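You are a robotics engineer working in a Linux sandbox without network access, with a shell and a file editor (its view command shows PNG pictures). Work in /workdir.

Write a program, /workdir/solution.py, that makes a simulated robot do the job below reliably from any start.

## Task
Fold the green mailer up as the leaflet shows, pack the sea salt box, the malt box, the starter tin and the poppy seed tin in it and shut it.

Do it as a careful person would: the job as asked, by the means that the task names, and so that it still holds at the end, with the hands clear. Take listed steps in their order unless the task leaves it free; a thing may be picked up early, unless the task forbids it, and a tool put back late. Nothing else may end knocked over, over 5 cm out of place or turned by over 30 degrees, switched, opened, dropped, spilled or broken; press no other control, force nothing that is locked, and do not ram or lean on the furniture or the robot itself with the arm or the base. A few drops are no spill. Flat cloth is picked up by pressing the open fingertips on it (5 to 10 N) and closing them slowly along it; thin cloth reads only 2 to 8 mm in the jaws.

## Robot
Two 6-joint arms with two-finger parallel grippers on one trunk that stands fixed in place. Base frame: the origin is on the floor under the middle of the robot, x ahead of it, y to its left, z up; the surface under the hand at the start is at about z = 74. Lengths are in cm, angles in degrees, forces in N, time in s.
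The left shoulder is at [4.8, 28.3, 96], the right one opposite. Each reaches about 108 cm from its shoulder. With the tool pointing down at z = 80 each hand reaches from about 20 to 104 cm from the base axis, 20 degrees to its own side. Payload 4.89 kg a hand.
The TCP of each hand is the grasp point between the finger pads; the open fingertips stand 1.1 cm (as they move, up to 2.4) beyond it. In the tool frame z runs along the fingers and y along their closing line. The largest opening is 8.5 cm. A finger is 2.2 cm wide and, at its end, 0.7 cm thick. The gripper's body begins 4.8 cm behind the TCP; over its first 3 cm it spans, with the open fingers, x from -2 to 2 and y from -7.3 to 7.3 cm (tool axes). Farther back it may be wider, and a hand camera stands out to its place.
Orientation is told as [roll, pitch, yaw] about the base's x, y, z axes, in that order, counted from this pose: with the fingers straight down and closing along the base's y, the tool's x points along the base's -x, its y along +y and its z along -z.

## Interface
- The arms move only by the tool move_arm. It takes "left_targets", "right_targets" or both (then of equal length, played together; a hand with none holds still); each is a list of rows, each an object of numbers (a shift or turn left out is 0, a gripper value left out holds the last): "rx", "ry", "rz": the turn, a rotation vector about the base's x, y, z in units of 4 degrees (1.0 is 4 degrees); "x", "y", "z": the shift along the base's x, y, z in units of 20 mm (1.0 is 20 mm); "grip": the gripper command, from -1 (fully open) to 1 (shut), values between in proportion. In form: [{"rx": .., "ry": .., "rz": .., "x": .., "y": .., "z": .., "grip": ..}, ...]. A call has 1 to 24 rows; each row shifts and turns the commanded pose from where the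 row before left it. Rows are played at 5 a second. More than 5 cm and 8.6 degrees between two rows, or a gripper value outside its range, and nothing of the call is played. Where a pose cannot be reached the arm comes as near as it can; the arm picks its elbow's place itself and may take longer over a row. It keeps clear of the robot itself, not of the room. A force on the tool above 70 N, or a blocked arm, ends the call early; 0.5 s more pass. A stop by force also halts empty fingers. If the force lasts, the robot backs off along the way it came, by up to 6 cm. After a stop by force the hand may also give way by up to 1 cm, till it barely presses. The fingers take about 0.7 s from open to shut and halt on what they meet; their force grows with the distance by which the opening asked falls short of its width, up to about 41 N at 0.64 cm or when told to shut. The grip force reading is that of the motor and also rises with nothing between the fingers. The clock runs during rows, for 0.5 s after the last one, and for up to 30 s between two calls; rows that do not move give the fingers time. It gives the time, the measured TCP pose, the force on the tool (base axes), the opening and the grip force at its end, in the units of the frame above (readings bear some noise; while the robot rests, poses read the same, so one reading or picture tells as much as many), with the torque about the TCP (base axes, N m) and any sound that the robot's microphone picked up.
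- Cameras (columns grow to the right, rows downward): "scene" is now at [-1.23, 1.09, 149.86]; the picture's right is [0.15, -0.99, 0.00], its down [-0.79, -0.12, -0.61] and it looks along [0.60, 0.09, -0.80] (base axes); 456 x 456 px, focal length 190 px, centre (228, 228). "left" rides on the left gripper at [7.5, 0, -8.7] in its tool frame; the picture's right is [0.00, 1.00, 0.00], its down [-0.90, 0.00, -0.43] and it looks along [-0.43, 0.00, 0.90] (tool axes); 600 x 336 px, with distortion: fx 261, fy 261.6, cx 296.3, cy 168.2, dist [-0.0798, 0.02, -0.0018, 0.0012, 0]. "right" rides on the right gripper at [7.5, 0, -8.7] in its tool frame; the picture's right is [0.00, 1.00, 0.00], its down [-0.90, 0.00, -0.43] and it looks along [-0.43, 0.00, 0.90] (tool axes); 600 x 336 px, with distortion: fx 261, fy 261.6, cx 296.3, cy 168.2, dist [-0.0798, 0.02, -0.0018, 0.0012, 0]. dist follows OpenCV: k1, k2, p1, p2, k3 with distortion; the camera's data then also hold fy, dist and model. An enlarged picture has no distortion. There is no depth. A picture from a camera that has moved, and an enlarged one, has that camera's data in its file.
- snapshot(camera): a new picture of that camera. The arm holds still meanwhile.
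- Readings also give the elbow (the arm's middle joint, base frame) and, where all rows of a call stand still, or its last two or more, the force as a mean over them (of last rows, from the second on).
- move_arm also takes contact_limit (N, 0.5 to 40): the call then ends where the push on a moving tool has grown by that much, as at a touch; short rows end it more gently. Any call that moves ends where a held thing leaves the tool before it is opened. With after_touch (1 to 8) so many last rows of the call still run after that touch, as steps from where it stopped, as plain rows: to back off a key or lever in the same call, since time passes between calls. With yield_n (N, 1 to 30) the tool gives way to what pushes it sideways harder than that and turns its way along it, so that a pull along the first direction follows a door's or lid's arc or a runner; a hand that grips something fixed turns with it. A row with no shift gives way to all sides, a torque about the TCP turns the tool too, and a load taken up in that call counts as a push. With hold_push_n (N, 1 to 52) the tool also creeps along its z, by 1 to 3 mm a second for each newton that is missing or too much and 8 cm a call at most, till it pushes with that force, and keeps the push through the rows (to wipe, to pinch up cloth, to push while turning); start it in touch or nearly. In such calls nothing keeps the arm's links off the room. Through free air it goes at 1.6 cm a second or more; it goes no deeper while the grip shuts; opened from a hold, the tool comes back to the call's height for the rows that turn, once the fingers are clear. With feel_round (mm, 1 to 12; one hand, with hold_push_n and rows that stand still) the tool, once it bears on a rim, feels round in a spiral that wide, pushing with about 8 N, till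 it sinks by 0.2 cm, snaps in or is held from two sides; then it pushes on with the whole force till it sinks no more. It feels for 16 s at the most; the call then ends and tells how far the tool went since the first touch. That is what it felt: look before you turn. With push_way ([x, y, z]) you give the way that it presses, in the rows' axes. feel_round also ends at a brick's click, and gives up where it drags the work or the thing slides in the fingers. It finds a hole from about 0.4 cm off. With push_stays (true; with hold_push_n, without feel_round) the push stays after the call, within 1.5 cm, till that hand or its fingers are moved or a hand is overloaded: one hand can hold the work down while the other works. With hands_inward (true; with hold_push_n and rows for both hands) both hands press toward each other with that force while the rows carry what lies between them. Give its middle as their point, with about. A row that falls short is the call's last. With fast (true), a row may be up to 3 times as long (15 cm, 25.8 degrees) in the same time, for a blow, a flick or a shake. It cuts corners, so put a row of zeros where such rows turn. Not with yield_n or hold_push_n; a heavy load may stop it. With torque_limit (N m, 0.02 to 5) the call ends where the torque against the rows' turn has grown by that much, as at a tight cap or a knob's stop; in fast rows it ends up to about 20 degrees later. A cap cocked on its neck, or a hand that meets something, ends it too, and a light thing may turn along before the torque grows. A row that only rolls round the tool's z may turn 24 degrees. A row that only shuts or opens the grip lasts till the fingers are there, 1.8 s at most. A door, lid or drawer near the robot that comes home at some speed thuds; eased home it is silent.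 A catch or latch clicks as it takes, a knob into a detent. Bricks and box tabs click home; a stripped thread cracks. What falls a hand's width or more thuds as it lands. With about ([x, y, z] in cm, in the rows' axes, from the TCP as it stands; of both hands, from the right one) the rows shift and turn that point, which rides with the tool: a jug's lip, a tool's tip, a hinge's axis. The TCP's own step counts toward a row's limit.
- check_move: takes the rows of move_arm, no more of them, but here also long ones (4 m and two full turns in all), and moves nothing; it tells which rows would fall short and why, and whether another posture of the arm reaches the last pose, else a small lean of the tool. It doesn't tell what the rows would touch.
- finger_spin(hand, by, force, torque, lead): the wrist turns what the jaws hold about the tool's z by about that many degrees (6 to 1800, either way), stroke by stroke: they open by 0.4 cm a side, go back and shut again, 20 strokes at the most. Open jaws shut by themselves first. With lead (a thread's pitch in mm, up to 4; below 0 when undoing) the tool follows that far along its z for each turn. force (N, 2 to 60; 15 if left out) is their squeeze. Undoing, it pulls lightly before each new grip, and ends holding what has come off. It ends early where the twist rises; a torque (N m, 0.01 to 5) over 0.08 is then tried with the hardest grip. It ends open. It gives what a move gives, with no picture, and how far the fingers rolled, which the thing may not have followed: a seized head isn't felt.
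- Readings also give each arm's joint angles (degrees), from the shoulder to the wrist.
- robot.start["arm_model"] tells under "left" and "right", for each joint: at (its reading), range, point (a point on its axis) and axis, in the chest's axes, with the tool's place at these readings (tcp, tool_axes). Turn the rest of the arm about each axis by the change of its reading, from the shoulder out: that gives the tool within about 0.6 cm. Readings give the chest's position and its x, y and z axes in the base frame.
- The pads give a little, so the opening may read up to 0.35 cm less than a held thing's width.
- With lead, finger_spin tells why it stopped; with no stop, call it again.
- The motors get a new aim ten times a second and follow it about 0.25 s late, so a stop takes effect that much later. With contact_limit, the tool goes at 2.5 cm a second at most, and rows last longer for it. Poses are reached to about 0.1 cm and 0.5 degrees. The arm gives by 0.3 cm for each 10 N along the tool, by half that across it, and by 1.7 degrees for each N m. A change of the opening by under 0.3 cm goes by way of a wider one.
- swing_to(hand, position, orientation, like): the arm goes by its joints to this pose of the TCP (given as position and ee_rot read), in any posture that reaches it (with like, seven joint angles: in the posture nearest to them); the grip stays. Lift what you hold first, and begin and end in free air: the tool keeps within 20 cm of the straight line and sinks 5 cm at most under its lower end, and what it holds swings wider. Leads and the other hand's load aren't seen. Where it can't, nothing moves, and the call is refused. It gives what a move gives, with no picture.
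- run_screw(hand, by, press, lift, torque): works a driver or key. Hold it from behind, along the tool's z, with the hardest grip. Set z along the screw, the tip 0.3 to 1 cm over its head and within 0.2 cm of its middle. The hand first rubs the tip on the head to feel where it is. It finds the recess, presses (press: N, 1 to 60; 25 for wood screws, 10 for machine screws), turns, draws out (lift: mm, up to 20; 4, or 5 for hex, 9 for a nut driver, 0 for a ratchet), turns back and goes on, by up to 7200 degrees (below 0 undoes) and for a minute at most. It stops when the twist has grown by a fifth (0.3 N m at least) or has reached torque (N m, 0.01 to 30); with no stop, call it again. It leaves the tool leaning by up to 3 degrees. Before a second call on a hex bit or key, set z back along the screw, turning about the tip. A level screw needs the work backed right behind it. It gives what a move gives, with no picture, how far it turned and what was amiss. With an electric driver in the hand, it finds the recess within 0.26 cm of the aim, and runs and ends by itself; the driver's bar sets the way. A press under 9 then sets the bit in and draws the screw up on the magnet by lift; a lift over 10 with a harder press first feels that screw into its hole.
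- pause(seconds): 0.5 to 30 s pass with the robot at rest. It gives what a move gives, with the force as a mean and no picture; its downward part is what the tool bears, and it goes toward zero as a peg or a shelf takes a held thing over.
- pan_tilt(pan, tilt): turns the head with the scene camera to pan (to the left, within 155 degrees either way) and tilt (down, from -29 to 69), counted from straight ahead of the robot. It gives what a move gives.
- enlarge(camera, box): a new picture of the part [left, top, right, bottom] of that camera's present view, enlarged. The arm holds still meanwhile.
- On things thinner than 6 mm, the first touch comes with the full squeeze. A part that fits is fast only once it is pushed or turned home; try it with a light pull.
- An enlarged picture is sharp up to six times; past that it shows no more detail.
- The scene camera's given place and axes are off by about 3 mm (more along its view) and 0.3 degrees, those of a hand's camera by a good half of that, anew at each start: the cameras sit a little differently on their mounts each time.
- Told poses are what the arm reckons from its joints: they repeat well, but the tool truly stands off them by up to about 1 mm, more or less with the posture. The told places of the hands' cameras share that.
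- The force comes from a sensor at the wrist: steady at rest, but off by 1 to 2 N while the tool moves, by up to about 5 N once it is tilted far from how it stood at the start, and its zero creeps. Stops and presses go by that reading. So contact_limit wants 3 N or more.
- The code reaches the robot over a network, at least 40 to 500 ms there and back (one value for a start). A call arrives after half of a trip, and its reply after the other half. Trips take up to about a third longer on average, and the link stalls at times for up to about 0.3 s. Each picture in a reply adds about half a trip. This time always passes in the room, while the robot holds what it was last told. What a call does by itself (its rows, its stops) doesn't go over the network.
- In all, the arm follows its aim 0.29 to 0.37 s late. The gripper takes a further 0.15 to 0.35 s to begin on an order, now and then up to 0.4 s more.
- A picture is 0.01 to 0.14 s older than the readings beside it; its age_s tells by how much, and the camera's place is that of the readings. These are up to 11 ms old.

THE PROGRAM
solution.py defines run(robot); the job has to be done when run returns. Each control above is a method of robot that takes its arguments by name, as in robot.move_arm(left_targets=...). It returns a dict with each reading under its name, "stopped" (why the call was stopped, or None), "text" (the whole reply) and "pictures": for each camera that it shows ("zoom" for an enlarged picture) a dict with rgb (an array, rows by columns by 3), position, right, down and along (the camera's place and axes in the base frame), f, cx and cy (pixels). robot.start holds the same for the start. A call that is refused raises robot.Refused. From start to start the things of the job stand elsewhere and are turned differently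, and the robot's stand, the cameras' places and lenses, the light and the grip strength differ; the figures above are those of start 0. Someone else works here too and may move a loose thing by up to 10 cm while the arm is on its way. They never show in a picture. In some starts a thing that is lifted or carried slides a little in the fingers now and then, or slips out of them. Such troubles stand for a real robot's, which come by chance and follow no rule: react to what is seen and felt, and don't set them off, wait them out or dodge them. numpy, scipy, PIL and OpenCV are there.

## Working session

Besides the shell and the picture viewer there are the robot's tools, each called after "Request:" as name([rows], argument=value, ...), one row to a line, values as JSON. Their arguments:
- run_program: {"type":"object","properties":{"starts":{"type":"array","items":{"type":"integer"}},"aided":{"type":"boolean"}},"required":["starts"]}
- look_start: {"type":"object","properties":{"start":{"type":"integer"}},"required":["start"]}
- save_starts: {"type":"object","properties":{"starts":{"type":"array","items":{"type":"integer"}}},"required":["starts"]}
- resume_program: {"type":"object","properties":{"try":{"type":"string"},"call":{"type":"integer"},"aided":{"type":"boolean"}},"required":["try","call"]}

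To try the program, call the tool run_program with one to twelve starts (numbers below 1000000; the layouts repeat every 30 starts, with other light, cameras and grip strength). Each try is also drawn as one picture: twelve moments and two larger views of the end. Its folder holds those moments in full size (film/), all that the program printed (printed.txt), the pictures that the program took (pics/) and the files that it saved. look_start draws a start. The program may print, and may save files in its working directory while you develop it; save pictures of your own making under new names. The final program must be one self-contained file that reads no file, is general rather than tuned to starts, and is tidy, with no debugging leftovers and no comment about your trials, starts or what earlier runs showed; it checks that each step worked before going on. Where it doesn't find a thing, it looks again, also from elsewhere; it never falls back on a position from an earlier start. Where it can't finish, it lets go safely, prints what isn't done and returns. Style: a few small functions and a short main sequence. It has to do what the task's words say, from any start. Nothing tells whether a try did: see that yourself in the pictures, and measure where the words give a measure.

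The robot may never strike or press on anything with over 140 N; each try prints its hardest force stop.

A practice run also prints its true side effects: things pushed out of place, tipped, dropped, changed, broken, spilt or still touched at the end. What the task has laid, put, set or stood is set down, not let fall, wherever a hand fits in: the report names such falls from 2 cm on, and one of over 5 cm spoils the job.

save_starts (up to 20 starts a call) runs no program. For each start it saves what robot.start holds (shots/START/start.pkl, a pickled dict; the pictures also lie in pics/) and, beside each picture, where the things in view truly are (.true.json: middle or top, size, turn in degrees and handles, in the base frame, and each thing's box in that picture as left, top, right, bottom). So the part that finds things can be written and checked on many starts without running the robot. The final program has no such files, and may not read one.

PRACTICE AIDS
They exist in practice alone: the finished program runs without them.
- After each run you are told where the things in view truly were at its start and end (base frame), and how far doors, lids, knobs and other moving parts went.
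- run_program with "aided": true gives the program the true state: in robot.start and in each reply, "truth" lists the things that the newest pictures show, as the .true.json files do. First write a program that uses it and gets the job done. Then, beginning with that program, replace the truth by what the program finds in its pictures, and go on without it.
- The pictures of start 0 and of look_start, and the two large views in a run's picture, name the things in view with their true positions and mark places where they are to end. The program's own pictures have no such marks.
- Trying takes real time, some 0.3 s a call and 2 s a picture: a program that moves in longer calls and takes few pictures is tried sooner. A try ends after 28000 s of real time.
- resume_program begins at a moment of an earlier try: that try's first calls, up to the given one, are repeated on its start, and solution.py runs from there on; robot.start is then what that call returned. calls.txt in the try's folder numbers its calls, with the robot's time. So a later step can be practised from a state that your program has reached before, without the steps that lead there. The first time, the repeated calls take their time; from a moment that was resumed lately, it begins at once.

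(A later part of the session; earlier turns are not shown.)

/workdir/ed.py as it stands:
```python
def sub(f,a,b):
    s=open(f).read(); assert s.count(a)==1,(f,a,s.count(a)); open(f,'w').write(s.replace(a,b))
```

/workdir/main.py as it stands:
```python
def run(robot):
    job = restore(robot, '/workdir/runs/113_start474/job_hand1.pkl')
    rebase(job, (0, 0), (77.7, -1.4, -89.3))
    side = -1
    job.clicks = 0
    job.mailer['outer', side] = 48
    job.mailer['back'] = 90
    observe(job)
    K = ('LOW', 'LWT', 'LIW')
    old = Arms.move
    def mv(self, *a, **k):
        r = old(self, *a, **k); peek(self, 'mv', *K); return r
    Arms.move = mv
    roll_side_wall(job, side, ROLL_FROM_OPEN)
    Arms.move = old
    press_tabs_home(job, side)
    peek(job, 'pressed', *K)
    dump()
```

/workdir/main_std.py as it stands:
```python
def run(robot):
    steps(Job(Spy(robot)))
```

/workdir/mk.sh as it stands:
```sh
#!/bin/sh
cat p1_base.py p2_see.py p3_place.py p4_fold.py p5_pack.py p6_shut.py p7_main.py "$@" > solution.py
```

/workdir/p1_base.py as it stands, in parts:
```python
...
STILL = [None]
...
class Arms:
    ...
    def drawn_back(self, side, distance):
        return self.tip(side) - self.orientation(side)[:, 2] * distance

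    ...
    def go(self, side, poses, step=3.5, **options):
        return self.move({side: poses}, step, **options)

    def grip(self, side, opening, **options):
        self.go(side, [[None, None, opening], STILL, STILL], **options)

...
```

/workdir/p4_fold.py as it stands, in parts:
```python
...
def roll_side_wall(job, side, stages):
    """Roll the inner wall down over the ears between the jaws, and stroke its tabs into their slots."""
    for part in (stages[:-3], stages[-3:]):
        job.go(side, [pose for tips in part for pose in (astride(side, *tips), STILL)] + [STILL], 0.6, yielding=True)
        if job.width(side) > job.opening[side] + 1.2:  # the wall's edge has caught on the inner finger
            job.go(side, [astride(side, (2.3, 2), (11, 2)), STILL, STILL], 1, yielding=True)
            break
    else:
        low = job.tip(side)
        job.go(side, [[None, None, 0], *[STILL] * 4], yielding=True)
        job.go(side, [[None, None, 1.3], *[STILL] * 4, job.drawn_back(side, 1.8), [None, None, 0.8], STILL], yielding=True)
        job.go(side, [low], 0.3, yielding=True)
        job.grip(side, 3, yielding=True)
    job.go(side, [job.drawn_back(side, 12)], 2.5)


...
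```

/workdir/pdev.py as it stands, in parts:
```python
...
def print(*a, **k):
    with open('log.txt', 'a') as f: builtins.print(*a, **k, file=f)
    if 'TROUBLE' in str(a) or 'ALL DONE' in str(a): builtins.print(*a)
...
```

```bash
cd /workdir && python3 - <<'EOF'
from ed import sub
sub('p4_fold.py', '''        job.go(side, [[None, None, 1.3], *[STILL] * 4, job.drawn_back(side, 1.8), [None, None, 0.8], STILL], yielding=True)
        job.go(side, [low], 0.3, yielding=True)
''', '''        job.go(side, [[None, None, 1.3], *[STILL] * 4, job.drawn_back(side, 1.8)], yielding=True)
        job.grip(side, 0.8, yielding=True)
        job.go(side, [low], 0.3, yielding=True)
''')
EOF
cp main_std.py main.py; ./mk.sh pdev.py main.py; python3 -c "
print([(s, s%30) for s in range(541, 625, 7)])"
```

```text
[(541, 1), (548, 8), (555, 15), (562, 22), (569, 29), (576, 6), (583, 13), (590, 20), (597, 27), (604, 4), (611, 11), (618, 18)]
```

Request:
run_program(starts=[541,548,555,562,569,576,583,590,597,604,611,618], aided=true)

```text
start 541: the program ran to its end; ended at 643 s after 308 calls; force stops 0; side effects: none; picture: runs/122_start541/film.png
truly, at the start (base frame, cm): green mailer middle [76.0, 1.8, 74.1], turned -56.0 degrees; sea salt box middle [84.5, 37.1, 74.9], turned 141.0 degrees; green mailer inside top [76.4, 2.0, 74.3], turned -56.0 degrees; malt box middle [97.6, -17.8, 74.9], turned 30.0 degrees; starter tin middle [74.8, 37.0, 74.9], turned 115.0 degrees; poppy seed tin middle [76.0, -28.5, 74.9], turned 123.0 degrees; green mailer front wall middle [69.0, -3.0, 74.1], turned to 0.0 degrees (shut 90.0, open 0.0); green mailer right front ear middle [75.5, -12.3, 74.1], turned to -0.0 degrees (shut 90.0, open 0.0); green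 mailer left front ear middle [62.8, 6.5, 74.1], turned to -0.0 degrees (shut 90.0, open 0.0); green mailer left inner wall middle [65.3, 17.6, 74.1], turned to 0.0 degrees (shut 90.0, open 0.0); green mailer left wall top middle [67.2, 14.8, 74.1], turned to 0.0 degrees (shut 90.0, open 0.0); green mailer right outer wall middle [83.0, -8.5, 74.1], turned to -0.0 degrees (shut 90.0, open 0.0); green mailer left outer wall middle [69.1, 12.0, 74.1], turned to -0.0 degrees (shut 90.0, open 0.0); green mailer right wall top middle [84.8, -11.3, 74.1], turned to 0.0 degrees (shut 90.0, open 0.0); green mailer right inner wall middle [86.7, -14.1, 74.1], turned to 0.0 degrees (shut 90.0, open 0.0); green mailer left back ear middle [76.6, 15.8, 74.1], turned to 0.0 degrees (shut 90.0, open 0.0)
truly, at the end (base frame, cm): green mailer middle [72.9, 3.4, 74.1], turned -99.0 degrees; sea salt box middle [73.7, 6.4, 75.2], turned 171.0 degrees; green mailer inside top [73.3, 3.3, 74.3], turned -99.0 degrees; malt box middle [72.9, 0.5, 75.2], turned -9.0 degrees; starter tin middle [73.8, 6.6, 77.1], turned 75.0 degrees; blue handle middle [70.9, 46.0, 77.0], turned 0.0 degrees; green mailer left wall top middle [74.3, 12.3, 80.2], turned to 93.9 degrees (shut 90.0, open 0.0); red handle middle [80.9, 45.0, 77.0], turned 0.0 degrees; green mailer right wall top middle [71.5, -5.5, 80.3], turned to 82.6 degrees (shut 90.0, open 0.0); green mailer left front ear middle [71.1, 12.8, 77.3], turned to 89.4 degrees (shut 90.0, open 0.0); green mailer right front ear middle [68.2, -5.0, 77.3], turned to 89.4 degrees (shut 90.0, open 0.0); green mailer left outer wall middle [74.4, 12.6, 77.2], turned to 89.6 degrees (shut 90.0, open 0.0); green mailer right outer wall middle [71.4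, -5.9, 77.2], turned to 89.6 degrees (shut 90.0, open 0.0); green mailer left inner wall middle [74.3, 11.9, 77.2], turned to 85.4 degrees (shut 90.0, open 0.0); green mailer left lid wing middle [74.3, 11.5, 77.8], turned to 89.0 degrees (shut 90.0, open 0.0); green mailer right inner wall middle [71.5, -5.2, 77.3], turned to 96.6 degrees (shut 90.0, open 0.0)
truly, parts that move: green mailer front wall turns from 90 (shut) to 0 (open) degrees: 0 at the start, -2.9 to 89.9 on the way, 84.8 at the end; green mailer right front ear turns from 90 (shut) to 0 (open) degrees: -0 at the start, -0 to 166.8 on the way, 89.4 at the end; green mailer left front ear turns from 90 (shut) to 0 (open) degrees: -0 at the start, -0 to 166.1 on the way, 89.4 at the end; green mailer left inner wall turns from 90 (shut) to 0 (open) degrees: 0 at the start, 0 to 108.8 on the way, 85.4 at the end; green mailer left wall top turns from 90 (shut) to 0 (open) degrees: 0 at the start, 0 to 98.9 on the way, 93.9 at the end; green mailer right outer wall turns from 90 (shut) to 0 (open) degrees: -0 at the start, -0 to 90.2 on the way, 89.6 at the end; green mailer left outer wall turns from 90 (shut) to 0 (open) degrees: -0 at the start, -0 to 90.4 on the way, 89.6 at the end; green mailer right wall top turns from 90 (shut) to 0 (open) degrees: 0 at the start, -0.6 to 98.8 on the way, 82.6 at the end
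ALL DONE err [0.15 0.13] -0.3 | BW=91 FW=85 LBE=90 LFE=89 LIW=85 LLW=89 LOW=90 LWT=94 LID=91 RBE=90 RFE=89 RIW=97 RLW=103 ROW=90 RWT=83 TF=88 sea [-3.2 0.2 1.2] malt[2.7 0.3 1.2] star[-3.4 0.2 3.1] popp[3.2 0.2 3.1]

start 548: the program ran to its end; ended at 698 s after 364 calls; force stops 0; side effects: none; picture: runs/122_start548/film.png
truly, at the start (base frame, cm): green mailer middle [80.4, -3.9, 74.1], turned -169.0 degrees; sea salt box middle [74.1, 32.6, 74.9], turned -142.0 degrees; green mailer inside top [80.5, -4.3, 74.3], turned -169.0 degrees; malt box middle [65.5, -22.2, 74.9], turned -44.0 degrees; starter tin middle [65.8, 34.2, 74.9], turned 65.0 degrees; poppy seed tin middle [66.6, -30.8, 74.9], turned -8.0 degrees; blue handle middle [70.9, 46.0, 77.0], turned 0.0 degrees; green mailer right back ear middle [70.8, -14.2, 74.1], turned to 0.0 degrees (shut 90.0, open 0.0); green mailer right inner wall middle [61.6, -7.5, 74.1], turned to -0.0 degrees (shut 90.0, open 0.0); green mailer right lid wing middle [73.3, -22.4, 74.1], turned to 0.0 degrees (shut 90.0, open 0.0); red handle middle [80.9, 45.0, 77.0], turned 0.0 degrees; green mailer right wall top middle [64.9, -6.9, 74.1], turned to -0.0 degrees (shut 90.0, open 0.0); green mailer right outer wall middle [68.2, -6.3, 74.1], turned to -0.0 degrees (shut 90.0, open 0.0); yellow handle middle [69.9, 54.5, 77.0], turned 0.0 degrees; green handle middle [79.9, 53.5, 77.0], turned 0.0 degrees; green mailer right front ear middle [67.7, 2.1, 74.1], turned to -0.0 degrees (shut 90.0, open 0.0)
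truly, at the end (base frame, cm): green mailer middle [73.9, -2.9, 74.1], turned -98.0 degrees; sea salt box middle [74.4, 0.2, 75.2], turned 172.0 degrees; green mailer inside top [74.3, -3.0, 74.3], turned -98.0 degrees; malt box middle [73.9, -5.8, 75.2], turned -8.0 degrees; starter tin middle [74.3, 0.3, 77.1], turned 56.0 degrees; green mailer left wall top middle [75.1, 6.0, 80.3], turned to 84.8 degrees (shut 90.0, open 0.0); green mailer right wall top middle [72.6, -11.9, 80.3], turned to 85.1 degrees (shut 90.0, open 0.0); green mailer left front ear middle [71.7, 6.5, 77.3], turned to 89.4 degrees (shut 90.0, open 0.0); green mailer right front ear middle [69.3, -11.4, 77.3], turned to 89.4 degrees (shut 90.0, open 0.0); green mailer left outer wall middle [75.1, 6.3, 77.2], turned to 89.6 degrees (shut 90.0, open 0.0); green mailer right outer wall middle [72.6, -12.2, 77.2], turned to 89.6 degrees (shut 90.0, open 0.0); green mailer left inner wall middle [75.0, 5.6, 77.3], turned to 94.5 degrees (shut 90.0, open 0.0); green mailer left lid wing middle [75.1, 5.2, 77.8], turned to 89.0 degrees (shut 90.0, open 0.0); green mailer right inner wall middle [72.7, -11.5, 77.3], turned to 94.2 degrees (shut 90.0, open 0.0); green mailer right lid wing middle [72.9, -10.5, 77.8], turned to 103.2 degrees (shut 90.0, open 0.0); blue handle middle [70.9, 46.0, 77.0], turned 0.0 degrees
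truly, parts that move: green mailer right back ear turns from 90 (shut) to 0 (open) degrees: 0 at the start, -62.3 to 157.3 on the way, 89.5 at the end; green mailer right inner wall turns from 90 (shut) to 0 (open) degrees: -0 at the start, -0 to 99 on the way, 94.2 at the end; green mailer right lid wing turns from 90 (shut) to 0 (open) degrees: 0 at the start, 0 to 172 on the way, 103.2 at the end; green mailer right wall top turns from 90 (shut) to 0 (open) degrees: -0 at the start, -0 to 98.4 on the way, 85.1 at the end; green mailer right outer wall turns from 90 (shut) to 0 (open) degrees: -0 at the start, -0 to 89.8 on the way, 89.6 at the end; green mailer right front ear turns from 90 (shut) to 0 (open) degrees: -0 at the start, -0 to 165.9 on the way, 89.4 at the end; green mailer tuck flap turns from 90 (shut) to 0 (open) degrees: -0 at the start, -0 to 113.9 on the way, 88.1 at the end; green mailer back wall turns from 90 (shut) to 0 (open) degrees: -0 at the start, -0.3 to 158.9 on the way, 91.3 at the end
ALL DONE err [0.15 0.08] -0.4 | BW=91 FW=83 LBE=90 LFE=89 LIW=94 LLW=89 LOW=90 LWT=85 LID=91 RBE=90 RFE=89 RIW=94 RLW=103 ROW=90 RWT=85 TF=88 sea [-3.3 -0.0 1.2] malt[2.7 0.3 1.2] star[-3.4 -0.1 3.1] popp[3.1 0.2 3.1]

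start 555: the program ran to its end; ended at 680 s after 335 calls; force stops 0; side effects: none; picture: runs/122_start555/film.png
truly, at the start (base frame, cm): green mailer middle [74.9, -10.8, 74.1], turned -111.0 degrees; sea salt box middle [85.9, 18.6, 74.9], turned 160.0 degrees; green mailer inside top [75.3, -10.9, 74.3], turned -111.0 degrees; malt box middle [73.2, -38.1, 74.9], turned 157.0 degrees; starter tin middle [69.2, 27.4, 74.9], turned -33.0 degrees; poppy seed tin middle [101.4, -38.0, 74.9], turned 55.0 degrees; green mailer right front ear middle [63.1, -18.4, 74.1], turned to -0.0 degrees (shut 90.0, open 0.0); green mailer right inner wall middle [68.1, -28.6, 74.1], turned to 0.0 degrees (shut 90.0, open 0.0); green mailer right wall top middle [69.3, -25.5, 74.1], turned to 0.0 degrees (shut 90.0, open 0.0); green mailer right outer wall middle [70.5, -22.3, 74.1], turned to -0.0 degrees (shut 90.0, open 0.0); green mailer front wall middle [67.0, -7.8, 74.1], turned to 0.0 degrees (shut 90.0, open 0.0); green mailer right back ear middle [78.6, -24.3, 74.1], turned to 0.0 degrees (shut 90.0, open 0.0); green mailer left front ear middle [71.2, 2.8, 74.1], turned to -0.0 degrees (shut 90.0, open 0.0); blue handle middle [70.9, 36.0, 77.0], turned 0.0 degrees; green mailer back wall middle [82.8, -13.8, 74.1], turned to -0.0 degrees (shut 90.0, open 0.0); green mailer left wall top middle [80.5, 4.0, 74.1], turned to 0.0 degrees (shut 90.0, open 0.0)
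truly, at the end (base frame, cm): green mailer middle [73.1, -8.6, 74.1], turned -96.0 degrees; sea salt box middle [73.7, -5.8, 75.2], turned 174.0 degrees; green mailer inside top [73.5, -8.6, 74.3], turned -96.0 degrees; malt box middle [73.4, -11.6, 75.2], turned 175.0 degrees; starter tin middle [73.7, -5.4, 77.1], turned -74.0 degrees; blue handle middle [70.9, 36.0, 77.0], turned 0.0 degrees; green mailer left wall top middle [74.0, 0.4, 80.2], turned to 93.9 degrees (shut 90.0, open 0.0); green mailer right wall top middle [72.3, -17.6, 80.3], turned to 81.9 degrees (shut 90.0, open 0.0); green mailer left front ear middle [70.7, 0.7, 77.3], turned to 89.4 degrees (shut 90.0, open 0.0); green mailer right front ear middle [69.0, -17.3, 77.3], turned to 89.4 degrees (shut 90.0, open 0.0); green mailer left outer wall middle [74.0, 0.7, 77.2], turned to 89.6 degrees (shut 90.0, open 0.0); green mailer right outer wall middle [72.2, -17.9, 77.2], turned to 89.6 degrees (shut 90.0, open 0.0); green mailer left inner wall middle [74.0, 0.0, 77.2], turned to 85.4 degrees (shut 90.0, open 0.0); green mailer left lid wing middle [74.0, -0.4, 77.8], turned to 89.0 degrees (shut 90.0, open 0.0); green mailer right inner wall middle [72.3, -17.2, 77.3], turned to 97.4 degrees (shut 90.0, open 0.0); green mailer right lid wing middle [72.5, -16.3, 77.8], turned to 103.3 degrees (shut 90.0, open 0.0)
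truly, parts that move: green mailer right front ear turns from 90 (shut) to 0 (open) degrees: -0 at the start, -0 to 165.7 on the way, 89.4 at the end; green mailer right inner wall turns from 90 (shut) to 0 (open) degrees: 0 at the start, 0 to 108.9 on the way, 97.4 at the end; green mailer right wall top turns from 90 (shut) to 0 (open) degrees: 0 at the start, 0 to 97.8 on the way, 81.9 at the end; green mailer right outer wall turns from 90 (shut) to 0 (open) degrees: -0 at the start, -0 to 89.9 on the way, 89.6 at the end; green mailer front wall turns from 90 (shut) to 0 (open) degrees: 0 at the start, -2.7 to 89.9 on the way, 84.8 at the end; green mailer right back ear turns from 90 (shut) to 0 (open) degrees: 0 at the start, -55.6 to 157.2 on the way, 89.5 at the end; green mailer left front ear turns from 90 (shut) to 0 (open) degrees: -0 at the start, -0 to 165.8 on the way, 89.4 at the end; green mailer back wall turns from 90 (shut) to 0 (open) degrees: -0 at the start, -0.2 to 156.8 on the way, 91.3 at the end
ALL DONE err [0.03 0.10] 0.5 | BW=91 FW=85 LBE=90 LFE=89 LIW=85 LLW=89 LOW=90 LWT=94 LID=91 RBE=90 RFE=89 RIW=97 RLW=103 ROW=90 RWT=82 TF=88 sea [-2.9 0.2 1.2] malt[2.9 0.5 1.2] star[-3.3 0.2 3.1] popp[3.3 0.0 3.1]

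start 562: the program ran to its end; ended at 657 s after 313 calls; force stops 0; side effects: none; picture: runs/122_start562/film.png
truly, at the start (base frame, cm): green mailer middle [72.0, -8.6, 74.1], turned -97.0 degrees; sea salt box middle [85.0, 26.3, 74.9], turned -107.0 degrees; green mailer inside top [72.4, -8.7, 74.3], turned -97.0 degrees; malt box middle [89.0, -40.3, 74.9], turned -107.0 degrees; starter tin middle [94.1, 10.9, 74.9], turned 95.0 degrees; poppy seed tin middle [69.2, -41.5, 74.9], turned 11.0 degrees; green mailer right front ear middle [62.3, -18.9, 74.1], turned to -0.0 degrees (shut 90.0, open 0.0); green mailer left front ear middle [65.1, 3.7, 74.1], turned to -0.0 degrees (shut 90.0, open 0.0); green mailer right inner wall middle [69.6, -27.6, 74.1], turned to 0.0 degrees (shut 90.0, open 0.0); green mailer right wall top middle [70.0, -24.3, 74.1], turned to 0.0 degrees (shut 90.0, open 0.0); green mailer right outer wall middle [70.5, -20.9, 74.1], turned to -0.0 degrees (shut 90.0, open 0.0); green mailer left inner wall middle [74.3, 10.3, 74.1], turned to 0.0 degrees (shut 90.0, open 0.0); green mailer left wall top middle [73.9, 7.0, 74.1], turned to 0.0 degrees (shut 90.0, open 0.0); green mailer left outer wall middle [73.5, 3.7, 74.1], turned to -0.0 degrees (shut 90.0, open 0.0); green mailer front wall middle [63.6, -7.6, 74.1], turned to 0.0 degrees (shut 90.0, open 0.0); blue handle middle [70.9, 36.0, 77.0], turned 0.0 degrees
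truly, at the end (base frame, cm): green mailer middle [73.2, -6.7, 74.1], turned -93.0 degrees; sea salt box middle [73.9, -3.8, 75.2], turned 178.0 degrees; green mailer inside top [73.6, -6.7, 74.3], turned -93.0 degrees; malt box middle [73.4, -9.5, 75.2], turned 177.0 degrees; starter tin middle [73.6, -3.2, 77.1], turned 98.0 degrees; blue handle middle [70.9, 36.0, 77.0], turned 0.0 degrees; green mailer left wall top middle [73.6, 2.3, 80.2], turned to 93.9 degrees (shut 90.0, open 0.0); green mailer right wall top middle [72.7, -15.7, 80.3], turned to 84.3 degrees (shut 90.0, open 0.0); green mailer left front ear middle [70.3, 2.5, 77.3], turned to 89.4 degrees (shut 90.0, open 0.0); green mailer right front ear middle [69.4, -15.5, 77.3], turned to 89.4 degrees (shut 90.0, open 0.0); green mailer left outer wall middle [73.7, 2.7, 77.2], turned to 89.6 degrees (shut 90.0, open 0.0); green mailer right outer wall middle [72.7, -16.0, 77.2], turned to 89.6 degrees (shut 90.0, open 0.0); green mailer left inner wall middle [73.6, 2.0, 77.2], turned to 85.4 degrees (shut 90.0, open 0.0); green mailer left lid wing middle [73.7, 1.6, 77.8], turned to 89.0 degrees (shut 90.0, open 0.0); green mailer right inner wall middle [72.8, -15.3, 77.3], turned to 95.0 degrees (shut 90.0, open 0.0); red handle middle [80.9, 35.0, 77.0], turned 0.0 degrees
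truly, parts that move: green mailer right front ear turns from 90 (shut) to 0 (open) degrees: -0 at the start, -0 to 167.8 on the way, 89.4 at the end; green mailer left front ear turns from 90 (shut) to 0 (open) degrees: -0 at the start, -0 to 168 on the way, 89.4 at the end; green mailer right inner wall turns from 90 (shut) to 0 (open) degrees: 0 at the start, 0 to 99.9 on the way, 95 at the end; green mailer right wall top turns from 90 (shut) to 0 (open) degrees: 0 at the start, 0 to 99.1 on the way, 84.3 at the end; green mailer right outer wall turns from 90 (shut) to 0 (open) degrees: -0 at the start, -0 to 90.3 on the way, 89.6 at the end; green mailer left inner wall turns from 90 (shut) to 0 (open) degrees: 0 at the start, 0 to 109.2 on the way, 85.4 at the end; green mailer left wall top turns from 90 (shut) to 0 (open) degrees: 0 at the start, -0.5 to 98.9 on the way, 93.9 at the end; green mailer left outer wall turns from 90 (shut) to 0 (open) degrees: -0 at the start, -0 to 90.3 on the way, 89.6 at the end
ALL DONE err [0.04 -0.01] -0.1 | BW=91 FW=85 LBE=90 LFE=89 LIW=85 LLW=89 LOW=90 LWT=94 LID=91 RBE=90 RFE=89 RIW=95 RLW=103 ROW=90 RWT=84 TF=88 sea [-3.0 0.6 1.2] malt[2.7 0.4 1.2] star[-3.6 0.2 3.1] popp[3.3 -0.2 3.1]

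start 569: the program ran to its end; ended at 633 s after 338 calls; force stops 0; side effects: none; picture: runs/122_start569/film.png
truly, at the start (base frame, cm): green mailer middle [71.7, -2.0, 74.1], turned -108.0 degrees; sea salt box middle [83.9, 25.4, 74.9], turned -82.0 degrees; green mailer inside top [72.1, -2.2, 74.3], turned -108.0 degrees; malt box middle [85.7, -37.2, 74.9], turned 107.0 degrees; starter tin middle [66.4, 22.0, 74.9], turned 131.0 degrees; poppy seed tin middle [76.4, -37.3, 74.9], turned -77.0 degrees; green mailer left front ear middle [67.2, 11.3, 74.1], turned to -0.0 degrees (shut 90.0, open 0.0); green mailer right inner wall middle [66.0, -20.3, 74.1], turned to 0.0 degrees (shut 90.0, open 0.0); green mailer right wall top middle [67.0, -17.1, 74.1], turned to 0.0 degrees (shut 90.0, open 0.0); green mailer left wall top middle [76.5, 13.0, 74.1], turned to 0.0 degrees (shut 90.0, open 0.0); green mailer left inner wall middle [77.5, 16.2, 74.1], turned to 0.0 degrees (shut 90.0, open 0.0); green mailer left outer wall middle [75.4, 9.8, 74.1], turned to -0.0 degrees (shut 90.0, open 0.0); blue handle middle [70.9, 41.0, 77.0], turned 0.0 degrees; green mailer front wall middle [63.7, 0.5, 74.1], turned to 0.0 degrees (shut 90.0, open 0.0); green mailer right outer wall middle [68.0, -13.9, 74.1], turned to -0.0 degrees (shut 90.0, open 0.0); green mailer right front ear middle [60.4, -10.4, 74.1], turned to -0.0 degrees (shut 90.0, open 0.0)
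truly, at the end (base frame, cm): green mailer middle [73.4, -7.7, 74.1], turned -96.0 degrees; sea salt box middle [74.2, -4.6, 75.2], turned -4.0 degrees; green mailer inside top [73.8, -7.7, 74.3], turned -96.0 degrees; malt box middle [73.9, -10.6, 75.2], turned 174.0 degrees; starter tin middle [74.2, -4.6, 77.1], turned 130.0 degrees; poppy seed tin middle [73.5, -11.1, 77.1], turned -92.0 degrees; green mailer left wall top middle [74.3, 1.3, 80.2], turned to 93.9 degrees (shut 90.0, open 0.0); green mailer right wall top middle [72.6, -16.7, 80.3], turned to 82.7 degrees (shut 90.0, open 0.0); green mailer left front ear middle [71.0, 1.6, 77.3], turned to 89.4 degrees (shut 90.0, open 0.0); green mailer right front ear middle [69.3, -16.3, 77.3], turned to 89.4 degrees (shut 90.0, open 0.0); green mailer left outer wall middle [74.4, 1.6, 77.2], turned to 89.6 degrees (shut 90.0, open 0.0); green mailer right outer wall middle [72.5, -17.0, 77.2], turned to 89.6 degrees (shut 90.0, open 0.0); green mailer left inner wall middle [74.3, 0.9, 77.2], turned to 85.4 degrees (shut 90.0, open 0.0); green mailer left lid wing middle [74.3, 0.5, 77.8], turned to 89.0 degrees (shut 90.0, open 0.0); green mailer right inner wall middle [72.6, -16.3, 77.3], turned to 96.6 degrees (shut 90.0, open 0.0); green mailer right lid wing middle [72.8, -15.4, 77.8], turned to 103.3 degrees (shut 90.0, open 0.0)
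truly, parts that move: green mailer left front ear turns from 90 (shut) to 0 (open) degrees: -0 at the start, -0 to 168.3 on the way, 89.4 at the end; green mailer right inner wall turns from 90 (shut) to 0 (open) degrees: 0 at the start, 0 to 109.6 on the way, 96.6 at the end; green mailer right wall top turns from 90 (shut) to 0 (open) degrees: 0 at the start, 0 to 98.8 on the way, 82.7 at the end; green mailer left wall top turns from 90 (shut) to 0 (open) degrees: 0 at the start, -0.6 to 99.1 on the way, 93.9 at the end; green mailer left inner wall turns from 90 (shut) to 0 (open) degrees: 0 at the start, 0 to 109.9 on the way, 85.4 at the end; green mailer left outer wall turns from 90 (shut) to 0 (open) degrees: -0 at the start, -0 to 90.4 on the way, 89.6 at the end; green mailer front wall turns from 90 (shut) to 0 (open) degrees: 0 at the start, -2.8 to 89.8 on the way, 84.7 at the end; green mailer right outer wall turns from 90 (shut) to 0 (open) degrees: -0 at the start, -0 to 90.3 on the way, 89.6 at the end
ALL DONE err [0.24 0.11] 0.0 | BW=91 FW=85 LBE=90 LFE=89 LIW=85 LLW=89 LOW=90 LWT=94 LID=91 RBE=90 RFE=89 RIW=97 RLW=103 ROW=90 RWT=83 TF=88 sea [-3.4 0.4 1.2] malt[2.6 0.7 1.2] star[-3.4 0.4 3.1] popp[3.1 0.3 3.1]

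start 576: the program ran to its end; ended at 708 s after 347 calls; force stops 0; side effects: none; picture: runs/122_start576/film.png
truly, at the start (base frame, cm): green mailer middle [76.6, -12.7, 74.1], turned -56.0 degrees; sea salt box middle [72.1, 14.5, 74.9], turned 76.0 degrees; green mailer inside top [76.9, -12.5, 74.3], turned -56.0 degrees; malt box middle [100.1, -34.4, 74.9], turned 43.0 degrees; starter tin middle [85.0, 14.9, 74.9], turned 38.0 degrees; poppy seed tin middle [76.3, -41.1, 74.9], turned 7.0 degrees; blue handle middle [70.9, 36.0, 77.0], turned 0.0 degrees; green mailer front wall middle [69.6, -17.4, 74.1], turned to 0.0 degrees (shut 90.0, open 0.0); green mailer right front ear middle [75.9, -26.8, 74.1], turned to -0.0 degrees (shut 90.0, open 0.0); green mailer left inner wall middle [66.0, 3.2, 74.1], turned to 0.0 degrees (shut 90.0, open 0.0); green mailer left front ear middle [63.3, -7.8, 74.1], turned to -0.0 degrees (shut 90.0, open 0.0); yellow handle middle [69.9, 44.5, 77.0], turned 0.0 degrees; red handle middle [80.9, 35.0, 77.0], turned 0.0 degrees; green mailer left wall top middle [67.8, 0.4, 74.1], turned to 0.0 degrees (shut 90.0, open 0.0); green mailer left outer wall middle [69.7, -2.4, 74.1], turned to -0.0 degrees (shut 90.0, open 0.0); green mailer left back ear middle [77.2, 1.4, 74.1], turned to 0.0 degrees (shut 90.0, open 0.0)
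truly, at the end (base frame, cm): green mailer middle [73.6, -8.9, 74.1], turned -93.0 degrees; sea salt box middle [73.9, -5.7, 75.2], turned -2.0 degrees; green mailer inside top [74.0, -8.9, 74.3], turned -93.0 degrees; malt box middle [73.5, -11.6, 75.2], turned -2.0 degrees; starter tin middle [73.8, -5.5, 77.1], turned 29.0 degrees; blue handle middle [70.9, 36.0, 77.0], turned 0.0 degrees; green mailer right wall top middle [73.2, -17.9, 80.3], turned to 84.9 degrees (shut 90.0, open 0.0); green mailer left wall top middle [74.1, 0.2, 80.3], turned to 82.8 degrees (shut 90.0, open 0.0); green mailer right front ear middle [69.8, -17.7, 77.3], turned to 89.5 degrees (shut 90.0, open 0.0); green mailer left front ear middle [70.7, 0.3, 77.3], turned to 89.4 degrees (shut 90.0, open 0.0); green mailer right outer wall middle [73.2, -18.2, 77.2], turned to 89.6 degrees (shut 90.0, open 0.0); green mailer left outer wall middle [74.1, 0.5, 77.2], turned to 89.6 degrees (shut 90.0, open 0.0); green mailer right inner wall middle [73.2, -17.5, 77.3], turned to 94.4 degrees (shut 90.0, open 0.0); green mailer left inner wall middle [74.0, -0.2, 77.3], turned to 96.5 degrees (shut 90.0, open 0.0); green mailer left lid wing middle [74.1, -0.6, 77.8], turned to 89.0 degrees (shut 90.0, open 0.0); green mailer right lid wing middle [73.3, -16.5, 77.8], turned to 103.3 degrees (shut 90.0, open 0.0)
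truly, parts that move: green mailer front wall turns from 90 (shut) to 0 (open) degrees: 0 at the start, -2.8 to 89.8 on the way, 83.2 at the end; green mailer right front ear turns from 90 (shut) to 0 (open) degrees: -0 at the start, -0 to 166.8 on the way, 89.5 at the end; green mailer left inner wall turns from 90 (shut) to 0 (open) degrees: 0 at the start, 0 to 109.2 on the way, 96.5 at the end; green mailer left front ear turns from 90 (shut) to 0 (open) degrees: -0 at the start, -0 to 164.7 on the way, 89.4 at the end; green mailer left wall top turns from 90 (shut) to 0 (open) degrees: 0 at the start, -0.5 to 99.2 on the way, 82.8 at the end; green mailer left outer wall turns from 90 (shut) to 0 (open) degrees: -0 at the start, -0 to 90.3 on the way, 89.6 at the end; green mailer left back ear turns from 90 (shut) to 0 (open) degrees: 0 at the start, -71.7 to 159.1 on the way, 89.5 at the end; green mailer right outer wall turns from 90 (shut) to 0 (open) degrees: -0 at the start, -0 to 90.3 on the way, 89.6 at the end
ALL DONE err [-0.08 0.11] 0.2 | BW=91 FW=83 LBE=90 LFE=89 LIW=96 LLW=89 LOW=90 LWT=83 LID=91 RBE=90 RFE=90 RIW=94 RLW=103 ROW=90 RWT=85 TF=88 sea [-3.1 0.0 1.2] malt[2.8 -0.1 1.2] star[-3.3 -0.1 3.1] popp[3.2 -0.4 3.1]

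start 583: the program ran to its end; ended at 673 s after 340 calls; force stops 0; side effects: none; picture: runs/122_start583/film.png
truly, at the start (base frame, cm): green mailer middle [73.3, -0.8, 74.1], turned -92.0 degrees; sea salt box middle [98.5, 17.3, 74.9], turned -87.0 degrees; green mailer inside top [73.7, -0.8, 74.3], turned -92.0 degrees; malt box middle [95.3, -21.2, 74.9], turned -102.0 degrees; starter tin middle [73.9, 34.3, 74.9], turned 20.0 degrees; poppy seed tin middle [79.3, -27.0, 74.9], turned -51.0 degrees; blue handle middle [70.9, 41.0, 77.0], turned 0.0 degrees; red handle middle [80.9, 40.0, 77.0], turned 0.0 degrees; green mailer left inner wall middle [73.8, 18.3, 74.1], turned to 0.0 degrees (shut 90.0, open 0.0); green mailer left wall top middle [73.7, 14.9, 74.1], turned to 0.0 degrees (shut 90.0, open 0.0); green mailer right front ear middle [64.6, -11.9, 74.1], turned to -0.0 degrees (shut 90.0, open 0.0); yellow handle middle [69.9, 49.5, 77.0], turned 0.0 degrees; green mailer right inner wall middle [72.7, -19.9, 74.1], turned to 0.0 degrees (shut 90.0, open 0.0); green mailer left front ear middle [65.3, 10.8, 74.1], turned to -0.0 degrees (shut 90.0, open 0.0); green mailer right wall top middle [72.8, -16.6, 74.1], turned to 0.0 degrees (shut 90.0, open 0.0); green mailer left outer wall middle [73.6, 11.6, 74.1], turned to -0.0 degrees (shut 90.0, open 0.0)
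truly, at the end (base frame, cm): green mailer middle [73.1, -0.5, 74.1], turned -96.0 degrees; sea salt box middle [73.6, 2.4, 75.2], turned 174.0 degrees; green mailer inside top [73.5, -0.6, 74.3], turned -96.0 degrees; malt box middle [73.2, -3.4, 75.2], turned 175.0 degrees; starter tin middle [73.5, 2.8, 77.1], turned -66.0 degrees; poppy seed tin middle [72.9, -3.8, 77.1], turned -51.0 degrees; blue handle middle [70.9, 41.0, 77.0], turned 0.0 degrees; green mailer left wall top middle [74.1, 8.4, 80.3], turned to 89.8 degrees (shut 90.0, open 0.0); green mailer right wall top middle [72.2, -9.5, 80.3], turned to 85.0 degrees (shut 90.0, open 0.0); red handle middle [80.9, 40.0, 77.0], turned 0.0 degrees; green mailer left front ear middle [70.7, 8.8, 77.3], turned to 89.4 degrees (shut 90.0, open 0.0); green mailer right front ear middle [68.9, -9.1, 77.3], turned to 89.4 degrees (shut 90.0, open 0.0); green mailer left outer wall middle [74.1, 8.8, 77.2], turned to 89.5 degrees (shut 90.0, open 0.0); green mailer right outer wall middle [72.2, -9.8, 77.2], turned to 89.6 degrees (shut 90.0, open 0.0); green mailer left inner wall middle [74.0, 8.1, 77.3], turned to 89.6 degrees (shut 90.0, open 0.0); green mailer left lid wing middle [74.1, 7.6, 77.8], turned to 89.0 degrees (shut 90.0, open 0.0)
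truly, parts that move: green mailer left inner wall turns from 90 (shut) to 0 (open) degrees: 0 at the start, 0 to 108.3 on the way, 89.6 at the end; green mailer left wall top turns from 90 (shut) to 0 (open) degrees: 0 at the start, -0.6 to 99.1 on the way, 89.8 at the end; green mailer right front ear turns from 90 (shut) to 0 (open) degrees: -0 at the start, -0 to 166.2 on the way, 89.4 at the end; green mailer right inner wall turns from 90 (shut) to 0 (open) degrees: 0 at the start, 0 to 99.3 on the way, 94.3 at the end; green mailer left front ear turns from 90 (shut) to 0 (open) degrees: -0 at the start, -0 to 167.7 on the way, 89.4 at the end; green mailer right wall top turns from 90 (shut) to 0 (open) degrees: 0 at the start, 0 to 98.6 on the way, 85 at the end; green mailer left outer wall turns from 90 (shut) to 0 (open) degrees: -0 at the start, -0 to 90.2 on the way, 89.5 at the end; green mailer right outer wall turns from 90 (shut) to 0 (open) degrees: -0 at the start, -0 to 89.8 on the way, 89.6 at the end
ALL DONE err [0.06 0.10] -0.1 | BW=91 FW=84 LBE=90 LFE=89 LIW=90 LLW=89 LOW=90 LWT=90 LID=91 RBE=90 RFE=89 RIW=94 RLW=103 ROW=90 RWT=85 TF=88 sea [-3.0 0.1 1.2] malt[2.8 0.3 1.2] star[-3.4 -0.1 3.1] popp[3.2 0.1 3.1]

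start 590: the program ran to its end; ended at 604 s after 330 calls; force stops 0; side effects: none; picture: runs/122_start590/film.png
truly, at the start (base frame, cm): green mailer middle [76.1, -5.8, 74.1], turned -115.0 degrees; sea salt box middle [72.1, 31.0, 74.9], turned -129.0 degrees; green mailer inside top [76.5, -5.9, 74.3], turned -115.0 degrees; malt box middle [86.9, -35.5, 74.9], turned 171.0 degrees; starter tin middle [89.8, 23.2, 74.9], turned 129.0 degrees; poppy seed tin middle [101.3, -34.0, 74.9], turned 5.0 degrees; green mailer right inner wall middle [68.1, -23.1, 74.1], turned to 0.0 degrees (shut 90.0, open 0.0); green mailer right wall top middle [69.5, -20.1, 74.1], turned to 0.0 degrees (shut 90.0, open 0.0); green mailer right outer wall middle [70.9, -17.0, 74.1], turned to -0.0 degrees (shut 90.0, open 0.0); green mailer right front ear middle [63.8, -12.6, 74.1], turned to -0.0 degrees (shut 90.0, open 0.0); green mailer right back ear middle [78.9, -19.6, 74.1], turned to 0.0 degrees (shut 90.0, open 0.0); green mailer right lid wing middle [87.0, -22.2, 74.1], turned to 0.0 degrees (shut 90.0, open 0.0); green mailer front wall middle [68.4, -2.3, 74.1], turned to 0.0 degrees (shut 90.0, open 0.0); green mailer back wall middle [83.8, -9.3, 74.1], turned to -0.0 degrees (shut 90.0, open 0.0); green mailer left front ear middle [73.3, 8.0, 74.1], turned to -0.0 degrees (shut 90.0, open 0.0); blue handle middle [75.9, 41.0, 77.0], turned 0.0 degrees
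truly, at the end (base frame, cm): green mailer middle [77.9, -4.1, 74.1], turned -98.0 degrees; sea salt box middle [78.3, -1.5, 75.2], turned 171.0 degrees; green mailer inside top [78.3, -4.1, 74.3], turned -98.0 degrees; malt box middle [77.9, -7.1, 75.2], turned 173.0 degrees; starter tin middle [78.2, -0.9, 77.1], turned 115.0 degrees; blue handle middle [75.9, 41.0, 77.0], turned 0.0 degrees; green mailer left wall top middle [79.3, 4.8, 80.2], turned to 93.9 degrees (shut 90.0, open 0.0); green mailer right wall top middle [76.6, -13.0, 80.3], turned to 85.8 degrees (shut 90.0, open 0.0); green mailer left front ear middle [76.0, 5.3, 77.3], turned to 89.4 degrees (shut 90.0, open 0.0); green mailer right front ear middle [73.4, -12.5, 77.3], turned to 89.4 degrees (shut 90.0, open 0.0); green mailer left outer wall middle [79.3, 5.2, 77.2], turned to 89.6 degrees (shut 90.0, open 0.0); green mailer right outer wall middle [76.6, -13.3, 77.2], turned to 89.6 degrees (shut 90.0, open 0.0); green mailer left inner wall middle [79.2, 4.5, 77.2], turned to 85.4 degrees (shut 90.0, open 0.0); green mailer left lid wing middle [79.2, 4.0, 77.8], turned to 89.0 degrees (shut 90.0, open 0.0); red handle middle [85.9, 40.0, 77.0], turned 0.0 degrees; green mailer right inner wall middle [76.7, -12.6, 77.3], turned to 93.5 degrees (shut 90.0, open 0.0)
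truly, parts that move: green mailer right inner wall turns from 90 (shut) to 0 (open) degrees: 0 at the start, 0 to 102.4 on the way, 93.5 at the end; green mailer right wall top turns from 90 (shut) to 0 (open) degrees: 0 at the start, 0 to 98.8 on the way, 85.8 at the end; green mailer right outer wall turns from 90 (shut) to 0 (open) degrees: -0 at the start, -0 to 90.2 on the way, 89.6 at the end; green mailer right front ear turns from 90 (shut) to 0 (open) degrees: -0 at the start, -0 to 167 on the way, 89.4 at the end; green mailer right back ear turns from 90 (shut) to 0 (open) degrees: 0 at the start, -66.5 to 157.9 on the way, 89.5 at the end; green mailer right lid wing turns from 90 (shut) to 0 (open) degrees: 0 at the start, 0 to 172 on the way, 103.3 at the end; green mailer front wall turns from 90 (shut) to 0 (open) degrees: 0 at the start, -2.8 to 89.9 on the way, 84.8 at the end; green mailer back wall turns from 90 (shut) to 0 (open) degrees: -0 at the start, -0.2 to 160.2 on the way, 91.3 at the end
ALL DONE err [0.09 0.10] -0.9 | BW=91 FW=85 LBE=90 LFE=89 LIW=85 LLW=89 LOW=90 LWT=94 LID=91 RBE=90 RFE=89 RIW=94 RLW=103 ROW=90 RWT=86 TF=88 sea [-2.7 -0.1 1.2] malt[2.9 0.4 1.2] star[-3.3 -0.3 3.1] popp[3.1 0.0 3.1]

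start 597: the program ran to its end; ended at 669 s after 351 calls; force stops 0; side effects: none; picture: runs/122_start597/film.png
truly, at the start (base frame, cm): green mailer middle [82.5, 7.1, 74.1], turned 58.0 degrees; sea salt box middle [84.7, 31.1, 74.9], turned 159.0 degrees; green mailer inside top [82.2, 7.3, 74.3], turned 58.0 degrees; malt box middle [90.8, -29.1, 74.9], turned -41.0 degrees; starter tin middle [78.8, 39.1, 74.9], turned 97.0 degrees; poppy seed tin middle [76.1, -28.5, 74.9], turned 124.0 degrees; green mailer tuck flap middle [61.6, 20.2, 74.1], turned to -0.0 degrees (shut 90.0, open 0.0); green mailer left inner wall middle [72.4, -9.1, 74.1], turned to 0.0 degrees (shut 90.0, open 0.0); green mailer lid middle [68.3, 16.0, 74.1], turned to -0.0 degrees (shut 90.0, open 0.0); green mailer left lid wing middle [62.7, 7.1, 74.1], turned to 0.0 degrees (shut 90.0, open 0.0); green mailer left wall top middle [74.1, -6.3, 74.1], turned to 0.0 degrees (shut 90.0, open 0.0); green mailer left outer wall middle [75.9, -3.4, 74.1], turned to -0.0 degrees (shut 90.0, open 0.0); green mailer right lid wing middle [73.8, 24.8, 74.1], turned to 0.0 degrees (shut 90.0, open 0.0); green mailer left back ear middle [69.4, 1.9, 74.1], turned to 0.0 degrees (shut 90.0, open 0.0); green mailer back wall middle [75.3, 11.6, 74.1], turned to -0.0 degrees (shut 90.0, open 0.0); green mailer left front ear middle [83.5, -7.0, 74.1], turned to -0.0 degrees (shut 90.0, open 0.0)
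truly, at the end (base frame, cm): green mailer middle [78.6, 2.0, 74.1], turned -100.0 degrees; sea salt box middle [79.9, 4.8, 75.2], turned 168.0 degrees; green mailer inside top [79.0, 1.9, 74.3], turned -100.0 degrees; malt box middle [78.9, -0.7, 75.2], turned -10.0 degrees; starter tin middle [79.8, 5.6, 77.1], turned 90.0 degrees; green mailer right wall top middle [77.0, -6.9, 80.3], turned to 84.1 degrees (shut 90.0, open 0.0); green mailer left wall top middle [80.3, 10.9, 80.2], turned to 93.9 degrees (shut 90.0, open 0.0); green mailer right front ear middle [73.8, -6.3, 77.3], turned to 89.4 degrees (shut 90.0, open 0.0); green mailer left front ear middle [77.0, 11.5, 77.3], turned to 89.4 degrees (shut 90.0, open 0.0); green mailer right outer wall middle [76.9, -7.2, 77.2], turned to 89.6 degrees (shut 90.0, open 0.0); green mailer left outer wall middle [80.3, 11.2, 77.2], turned to 89.6 degrees (shut 90.0, open 0.0); green mailer right inner wall middle [77.1, -6.5, 77.3], turned to 95.2 degrees (shut 90.0, open 0.0); green mailer left inner wall middle [80.2, 10.5, 77.2], turned to 85.4 degrees (shut 90.0, open 0.0); green mailer left lid wing middle [80.2, 10.1, 77.8], turned to 89.0 degrees (shut 90.0, open 0.0); green mailer right lid wing middle [77.3, -5.6, 77.8], turned to 103.2 degrees (shut 90.0, open 0.0); blue handle middle [75.9, 51.0, 77.0], turned 0.0 degrees
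truly, parts that move: green mailer tuck flap turns from 90 (shut) to 0 (open) degrees: -0 at the start, -0 to 116.4 on the way, 88.2 at the end; green mailer left inner wall turns from 90 (shut) to 0 (open) degrees: 0 at the start, 0 to 109.9 on the way, 85.4 at the end; green mailer lid turns from 90 (shut) to 0 (open) degrees: -0 at the start, -5 to 91.3 on the way, 91.3 at the end; green mailer left lid wing turns from 90 (shut) to 0 (open) degrees: 0 at the start, 0 to 158.3 on the way, 89 at the end; green mailer left wall top turns from 90 (shut) to 0 (open) degrees: 0 at the start, 0 to 98.3 on the way, 93.9 at the end; green mailer left outer wall turns from 90 (shut) to 0 (open) degrees: -0 at the start, -0.3 to 90.2 on the way, 89.6 at the end; green mailer right lid wing turns from 90 (shut) to 0 (open) degrees: 0 at the start, 0 to 172 on the way, 103.2 at the end; green mailer left back ear turns from 90 (shut) to 0 (open) degrees: 0 at the start, -59.8 to 160.4 on the way, 89.5 at the end
ALL DONE err [-0.12 0.12] -0.7 | BW=91 FW=85 LBE=90 LFE=89 LIW=85 LLW=89 LOW=90 LWT=94 LID=91 RBE=90 RFE=89 RIW=95 RLW=103 ROW=90 RWT=84 TF=88 sea [-2.9 0.6 1.2] malt[2.7 0.7 1.2] star[-3.6 0.4 3.1] popp[3.2 0.5 3.1]

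start 604: the program ran to its end; ended at 604 s after 312 calls; force stops 0; side effects: none; picture: runs/122_start604/film.png
truly, at the start (base frame, cm): green mailer middle [75.7, 7.0, 74.1], turned -95.0 degrees; sea salt box middle [95.3, 34.7, 74.9], turned -99.0 degrees; green mailer inside top [76.1, 7.0, 74.3], turned -95.0 degrees; malt box middle [67.9, -25.3, 74.9], turned -175.0 degrees; starter tin middle [71.2, 38.0, 74.9], turned 126.0 degrees; poppy seed tin middle [83.9, -13.9, 74.9], turned -163.0 degrees; green mailer right inner wall middle [74.0, -12.0, 74.1], turned to 0.0 degrees (shut 90.0, open 0.0); green mailer right wall top middle [74.3, -8.7, 74.1], turned to 0.0 degrees (shut 90.0, open 0.0); green mailer right front ear middle [66.4, -3.5, 74.1], turned to -0.0 degrees (shut 90.0, open 0.0); green mailer right outer wall middle [74.6, -5.3, 74.1], turned to -0.0 degrees (shut 90.0, open 0.0); green mailer left inner wall middle [77.4, 26.1, 74.1], turned to 0.0 degrees (shut 90.0, open 0.0); green mailer left front ear middle [68.5, 19.1, 74.1], turned to -0.0 degrees (shut 90.0, open 0.0); blue handle middle [70.9, 56.0, 77.0], turned 0.0 degrees; green mailer left wall top middle [77.1, 22.8, 74.1], turned to 0.0 degrees (shut 90.0, open 0.0); green mailer left outer wall middle [76.8, 19.4, 74.1], turned to -0.0 degrees (shut 90.0, open 0.0); red handle middle [80.9, 55.0, 77.0], turned 0.0 degrees
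truly, at the end (base frame, cm): green mailer middle [73.4, 6.4, 74.1], turned -99.0 degrees; sea salt box middle [73.5, 9.9, 75.2], turned 171.0 degrees; green mailer inside top [73.8, 6.4, 74.3], turned -99.0 degrees; malt box middle [73.5, 3.9, 75.2], turned 171.0 degrees; starter tin middle [73.6, 10.0, 77.1], turned 117.0 degrees; poppy seed tin middle [73.0, 3.5, 77.1], turned 179.0 degrees; green mailer right wall top middle [72.0, -2.5, 80.3], turned to 83.2 degrees (shut 90.0, open 0.0); green mailer left wall top middle [74.8, 15.3, 80.2], turned to 93.9 degrees (shut 90.0, open 0.0); green mailer right front ear middle [68.7, -2.0, 77.3], turned to 89.4 degrees (shut 90.0, open 0.0); green mailer left front ear middle [71.6, 15.8, 77.3], turned to 89.4 degrees (shut 90.0, open 0.0); green mailer right outer wall middle [71.9, -2.8, 77.2], turned to 89.6 degrees (shut 90.0, open 0.0); green mailer left outer wall middle [74.9, 15.7, 77.2], turned to 89.6 degrees (shut 90.0, open 0.0); green mailer right inner wall middle [72.1, -2.1, 77.3], turned to 96.1 degrees (shut 90.0, open 0.0); green mailer left inner wall middle [74.8, 15.0, 77.2], turned to 85.4 degrees (shut 90.0, open 0.0); green mailer left lid wing middle [74.8, 14.6, 77.8], turned to 89.0 degrees (shut 90.0, open 0.0); green mailer right lid wing middle [72.3, -1.2, 77.8], turned to 103.2 degrees (shut 90.0, open 0.0)
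truly, parts that move: green mailer right inner wall turns from 90 (shut) to 0 (open) degrees: 0 at the start, 0 to 100 on the way, 96.1 at the end; green mailer right wall top turns from 90 (shut) to 0 (open) degrees: 0 at the start, -0.6 to 99.1 on the way, 83.2 at the end; green mailer right front ear turns from 90 (shut) to 0 (open) degrees: -0 at the start, -0 to 167.9 on the way, 89.4 at the end; green mailer right outer wall turns from 90 (shut) to 0 (open) degrees: -0 at the start, -0 to 90.4 on the way, 89.6 at the end; green mailer left inner wall turns from 90 (shut) to 0 (open) degrees: 0 at the start, 0 to 98.1 on the way, 85.4 at the end; green mailer left front ear turns from 90 (shut) to 0 (open) degrees: -0 at the start, -0 to 167.5 on the way, 89.4 at the end; green mailer left wall top turns from 90 (shut) to 0 (open) degrees: 0 at the start, 0 to 99.1 on the way, 93.9 at the end; green mailer left outer wall turns from 90 (shut) to 0 (open) degrees: -0 at the start, -0 to 90.3 on the way, 89.6 at the end
ALL DONE err [-0.19 0.04] 0.1 | BW=91 FW=85 LBE=90 LFE=89 LIW=85 LLW=89 LOW=90 LWT=94 LID=91 RBE=90 RFE=89 RIW=96 RLW=103 ROW=90 RWT=83 TF=88 sea [-3.3 -0.5 1.2] malt[2.6 0.4 1.2] star[-3.4 -0.4 3.1] popp[3.1 0.0 3.1]

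start 611: the program ran to its end; ended at 723 s after 331 calls; force stops 0; side effects: none; picture: runs/122_start611/film.png
truly, at the start (base frame, cm): green mailer middle [74.5, -0.6, 74.1], turned -119.0 degrees; sea salt box middle [86.3, 24.2, 74.9], turned 169.0 degrees; green mailer inside top [74.9, -0.8, 74.3], turned -119.0 degrees; malt box middle [75.7, -31.4, 74.9], turned 50.0 degrees; starter tin middle [70.1, 34.3, 74.9], turned 122.0 degrees; poppy seed tin middle [84.4, -28.8, 74.9], turned -99.0 degrees; green mailer right inner wall middle [65.3, -17.3, 74.1], turned to 0.0 degrees (shut 90.0, open 0.0); green mailer right wall top middle [66.9, -14.4, 74.1], turned to 0.0 degrees (shut 90.0, open 0.0); green mailer left front ear middle [72.7, 13.4, 74.1], turned to -0.0 degrees (shut 90.0, open 0.0); blue handle middle [70.9, 46.0, 77.0], turned 0.0 degrees; green mailer right outer wall middle [68.6, -11.5, 74.1], turned to -0.0 degrees (shut 90.0, open 0.0); green mailer right back ear middle [76.3, -14.5, 74.1], turned to 0.0 degrees (shut 90.0, open 0.0); red handle middle [80.9, 45.0, 77.0], turned 0.0 degrees; green mailer left inner wall middle [83.7, 16.2, 74.1], turned to 0.0 degrees (shut 90.0, open 0.0); green mailer right front ear middle [61.8, -6.5, 74.1], turned to -0.0 degrees (shut 90.0, open 0.0); green mailer left wall top middle [82.1, 13.3, 74.1], turned to 0.0 degrees (shut 90.0, open 0.0)
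truly, at the end (base frame, cm): green mailer middle [73.2, -0.9, 74.1], turned -95.0 degrees; sea salt box middle [73.6, 2.2, 75.2], turned 176.0 degrees; green mailer inside top [73.6, -0.9, 74.3], turned -95.0 degrees; malt box middle [73.1, -3.8, 75.2], turned -4.0 degrees; starter tin middle [73.6, 2.2, 77.1], turned 118.0 degrees; poppy seed tin middle [72.9, -4.2, 77.1], turned -98.0 degrees; green mailer left wall top middle [73.9, 8.1, 80.3], turned to 85.5 degrees (shut 90.0, open 0.0); green mailer right wall top middle [72.5, -9.9, 80.3], turned to 81.6 degrees (shut 90.0, open 0.0); green mailer left front ear middle [70.6, 8.4, 77.3], turned to 89.6 degrees (shut 90.0, open 0.0); green mailer right front ear middle [69.1, -9.6, 77.3], turned to 89.4 degrees (shut 90.0, open 0.0); green mailer left outer wall middle [74.0, 8.4, 77.2], turned to 89.5 degrees (shut 90.0, open 0.0); green mailer right outer wall middle [72.4, -10.2, 77.2], turned to 89.6 degrees (shut 90.0, open 0.0); blue handle middle [70.9, 46.0, 77.0], turned 0.0 degrees; green mailer left inner wall middle [73.9, 7.7, 77.3], turned to 93.8 degrees (shut 90.0, open 0.0); green mailer left lid wing middle [74.0, 7.3, 77.8], turned to 89.0 degrees (shut 90.0, open 0.0); green mailer right inner wall middle [72.5, -9.5, 77.4], turned to 97.6 degrees (shut 90.0, open 0.0)
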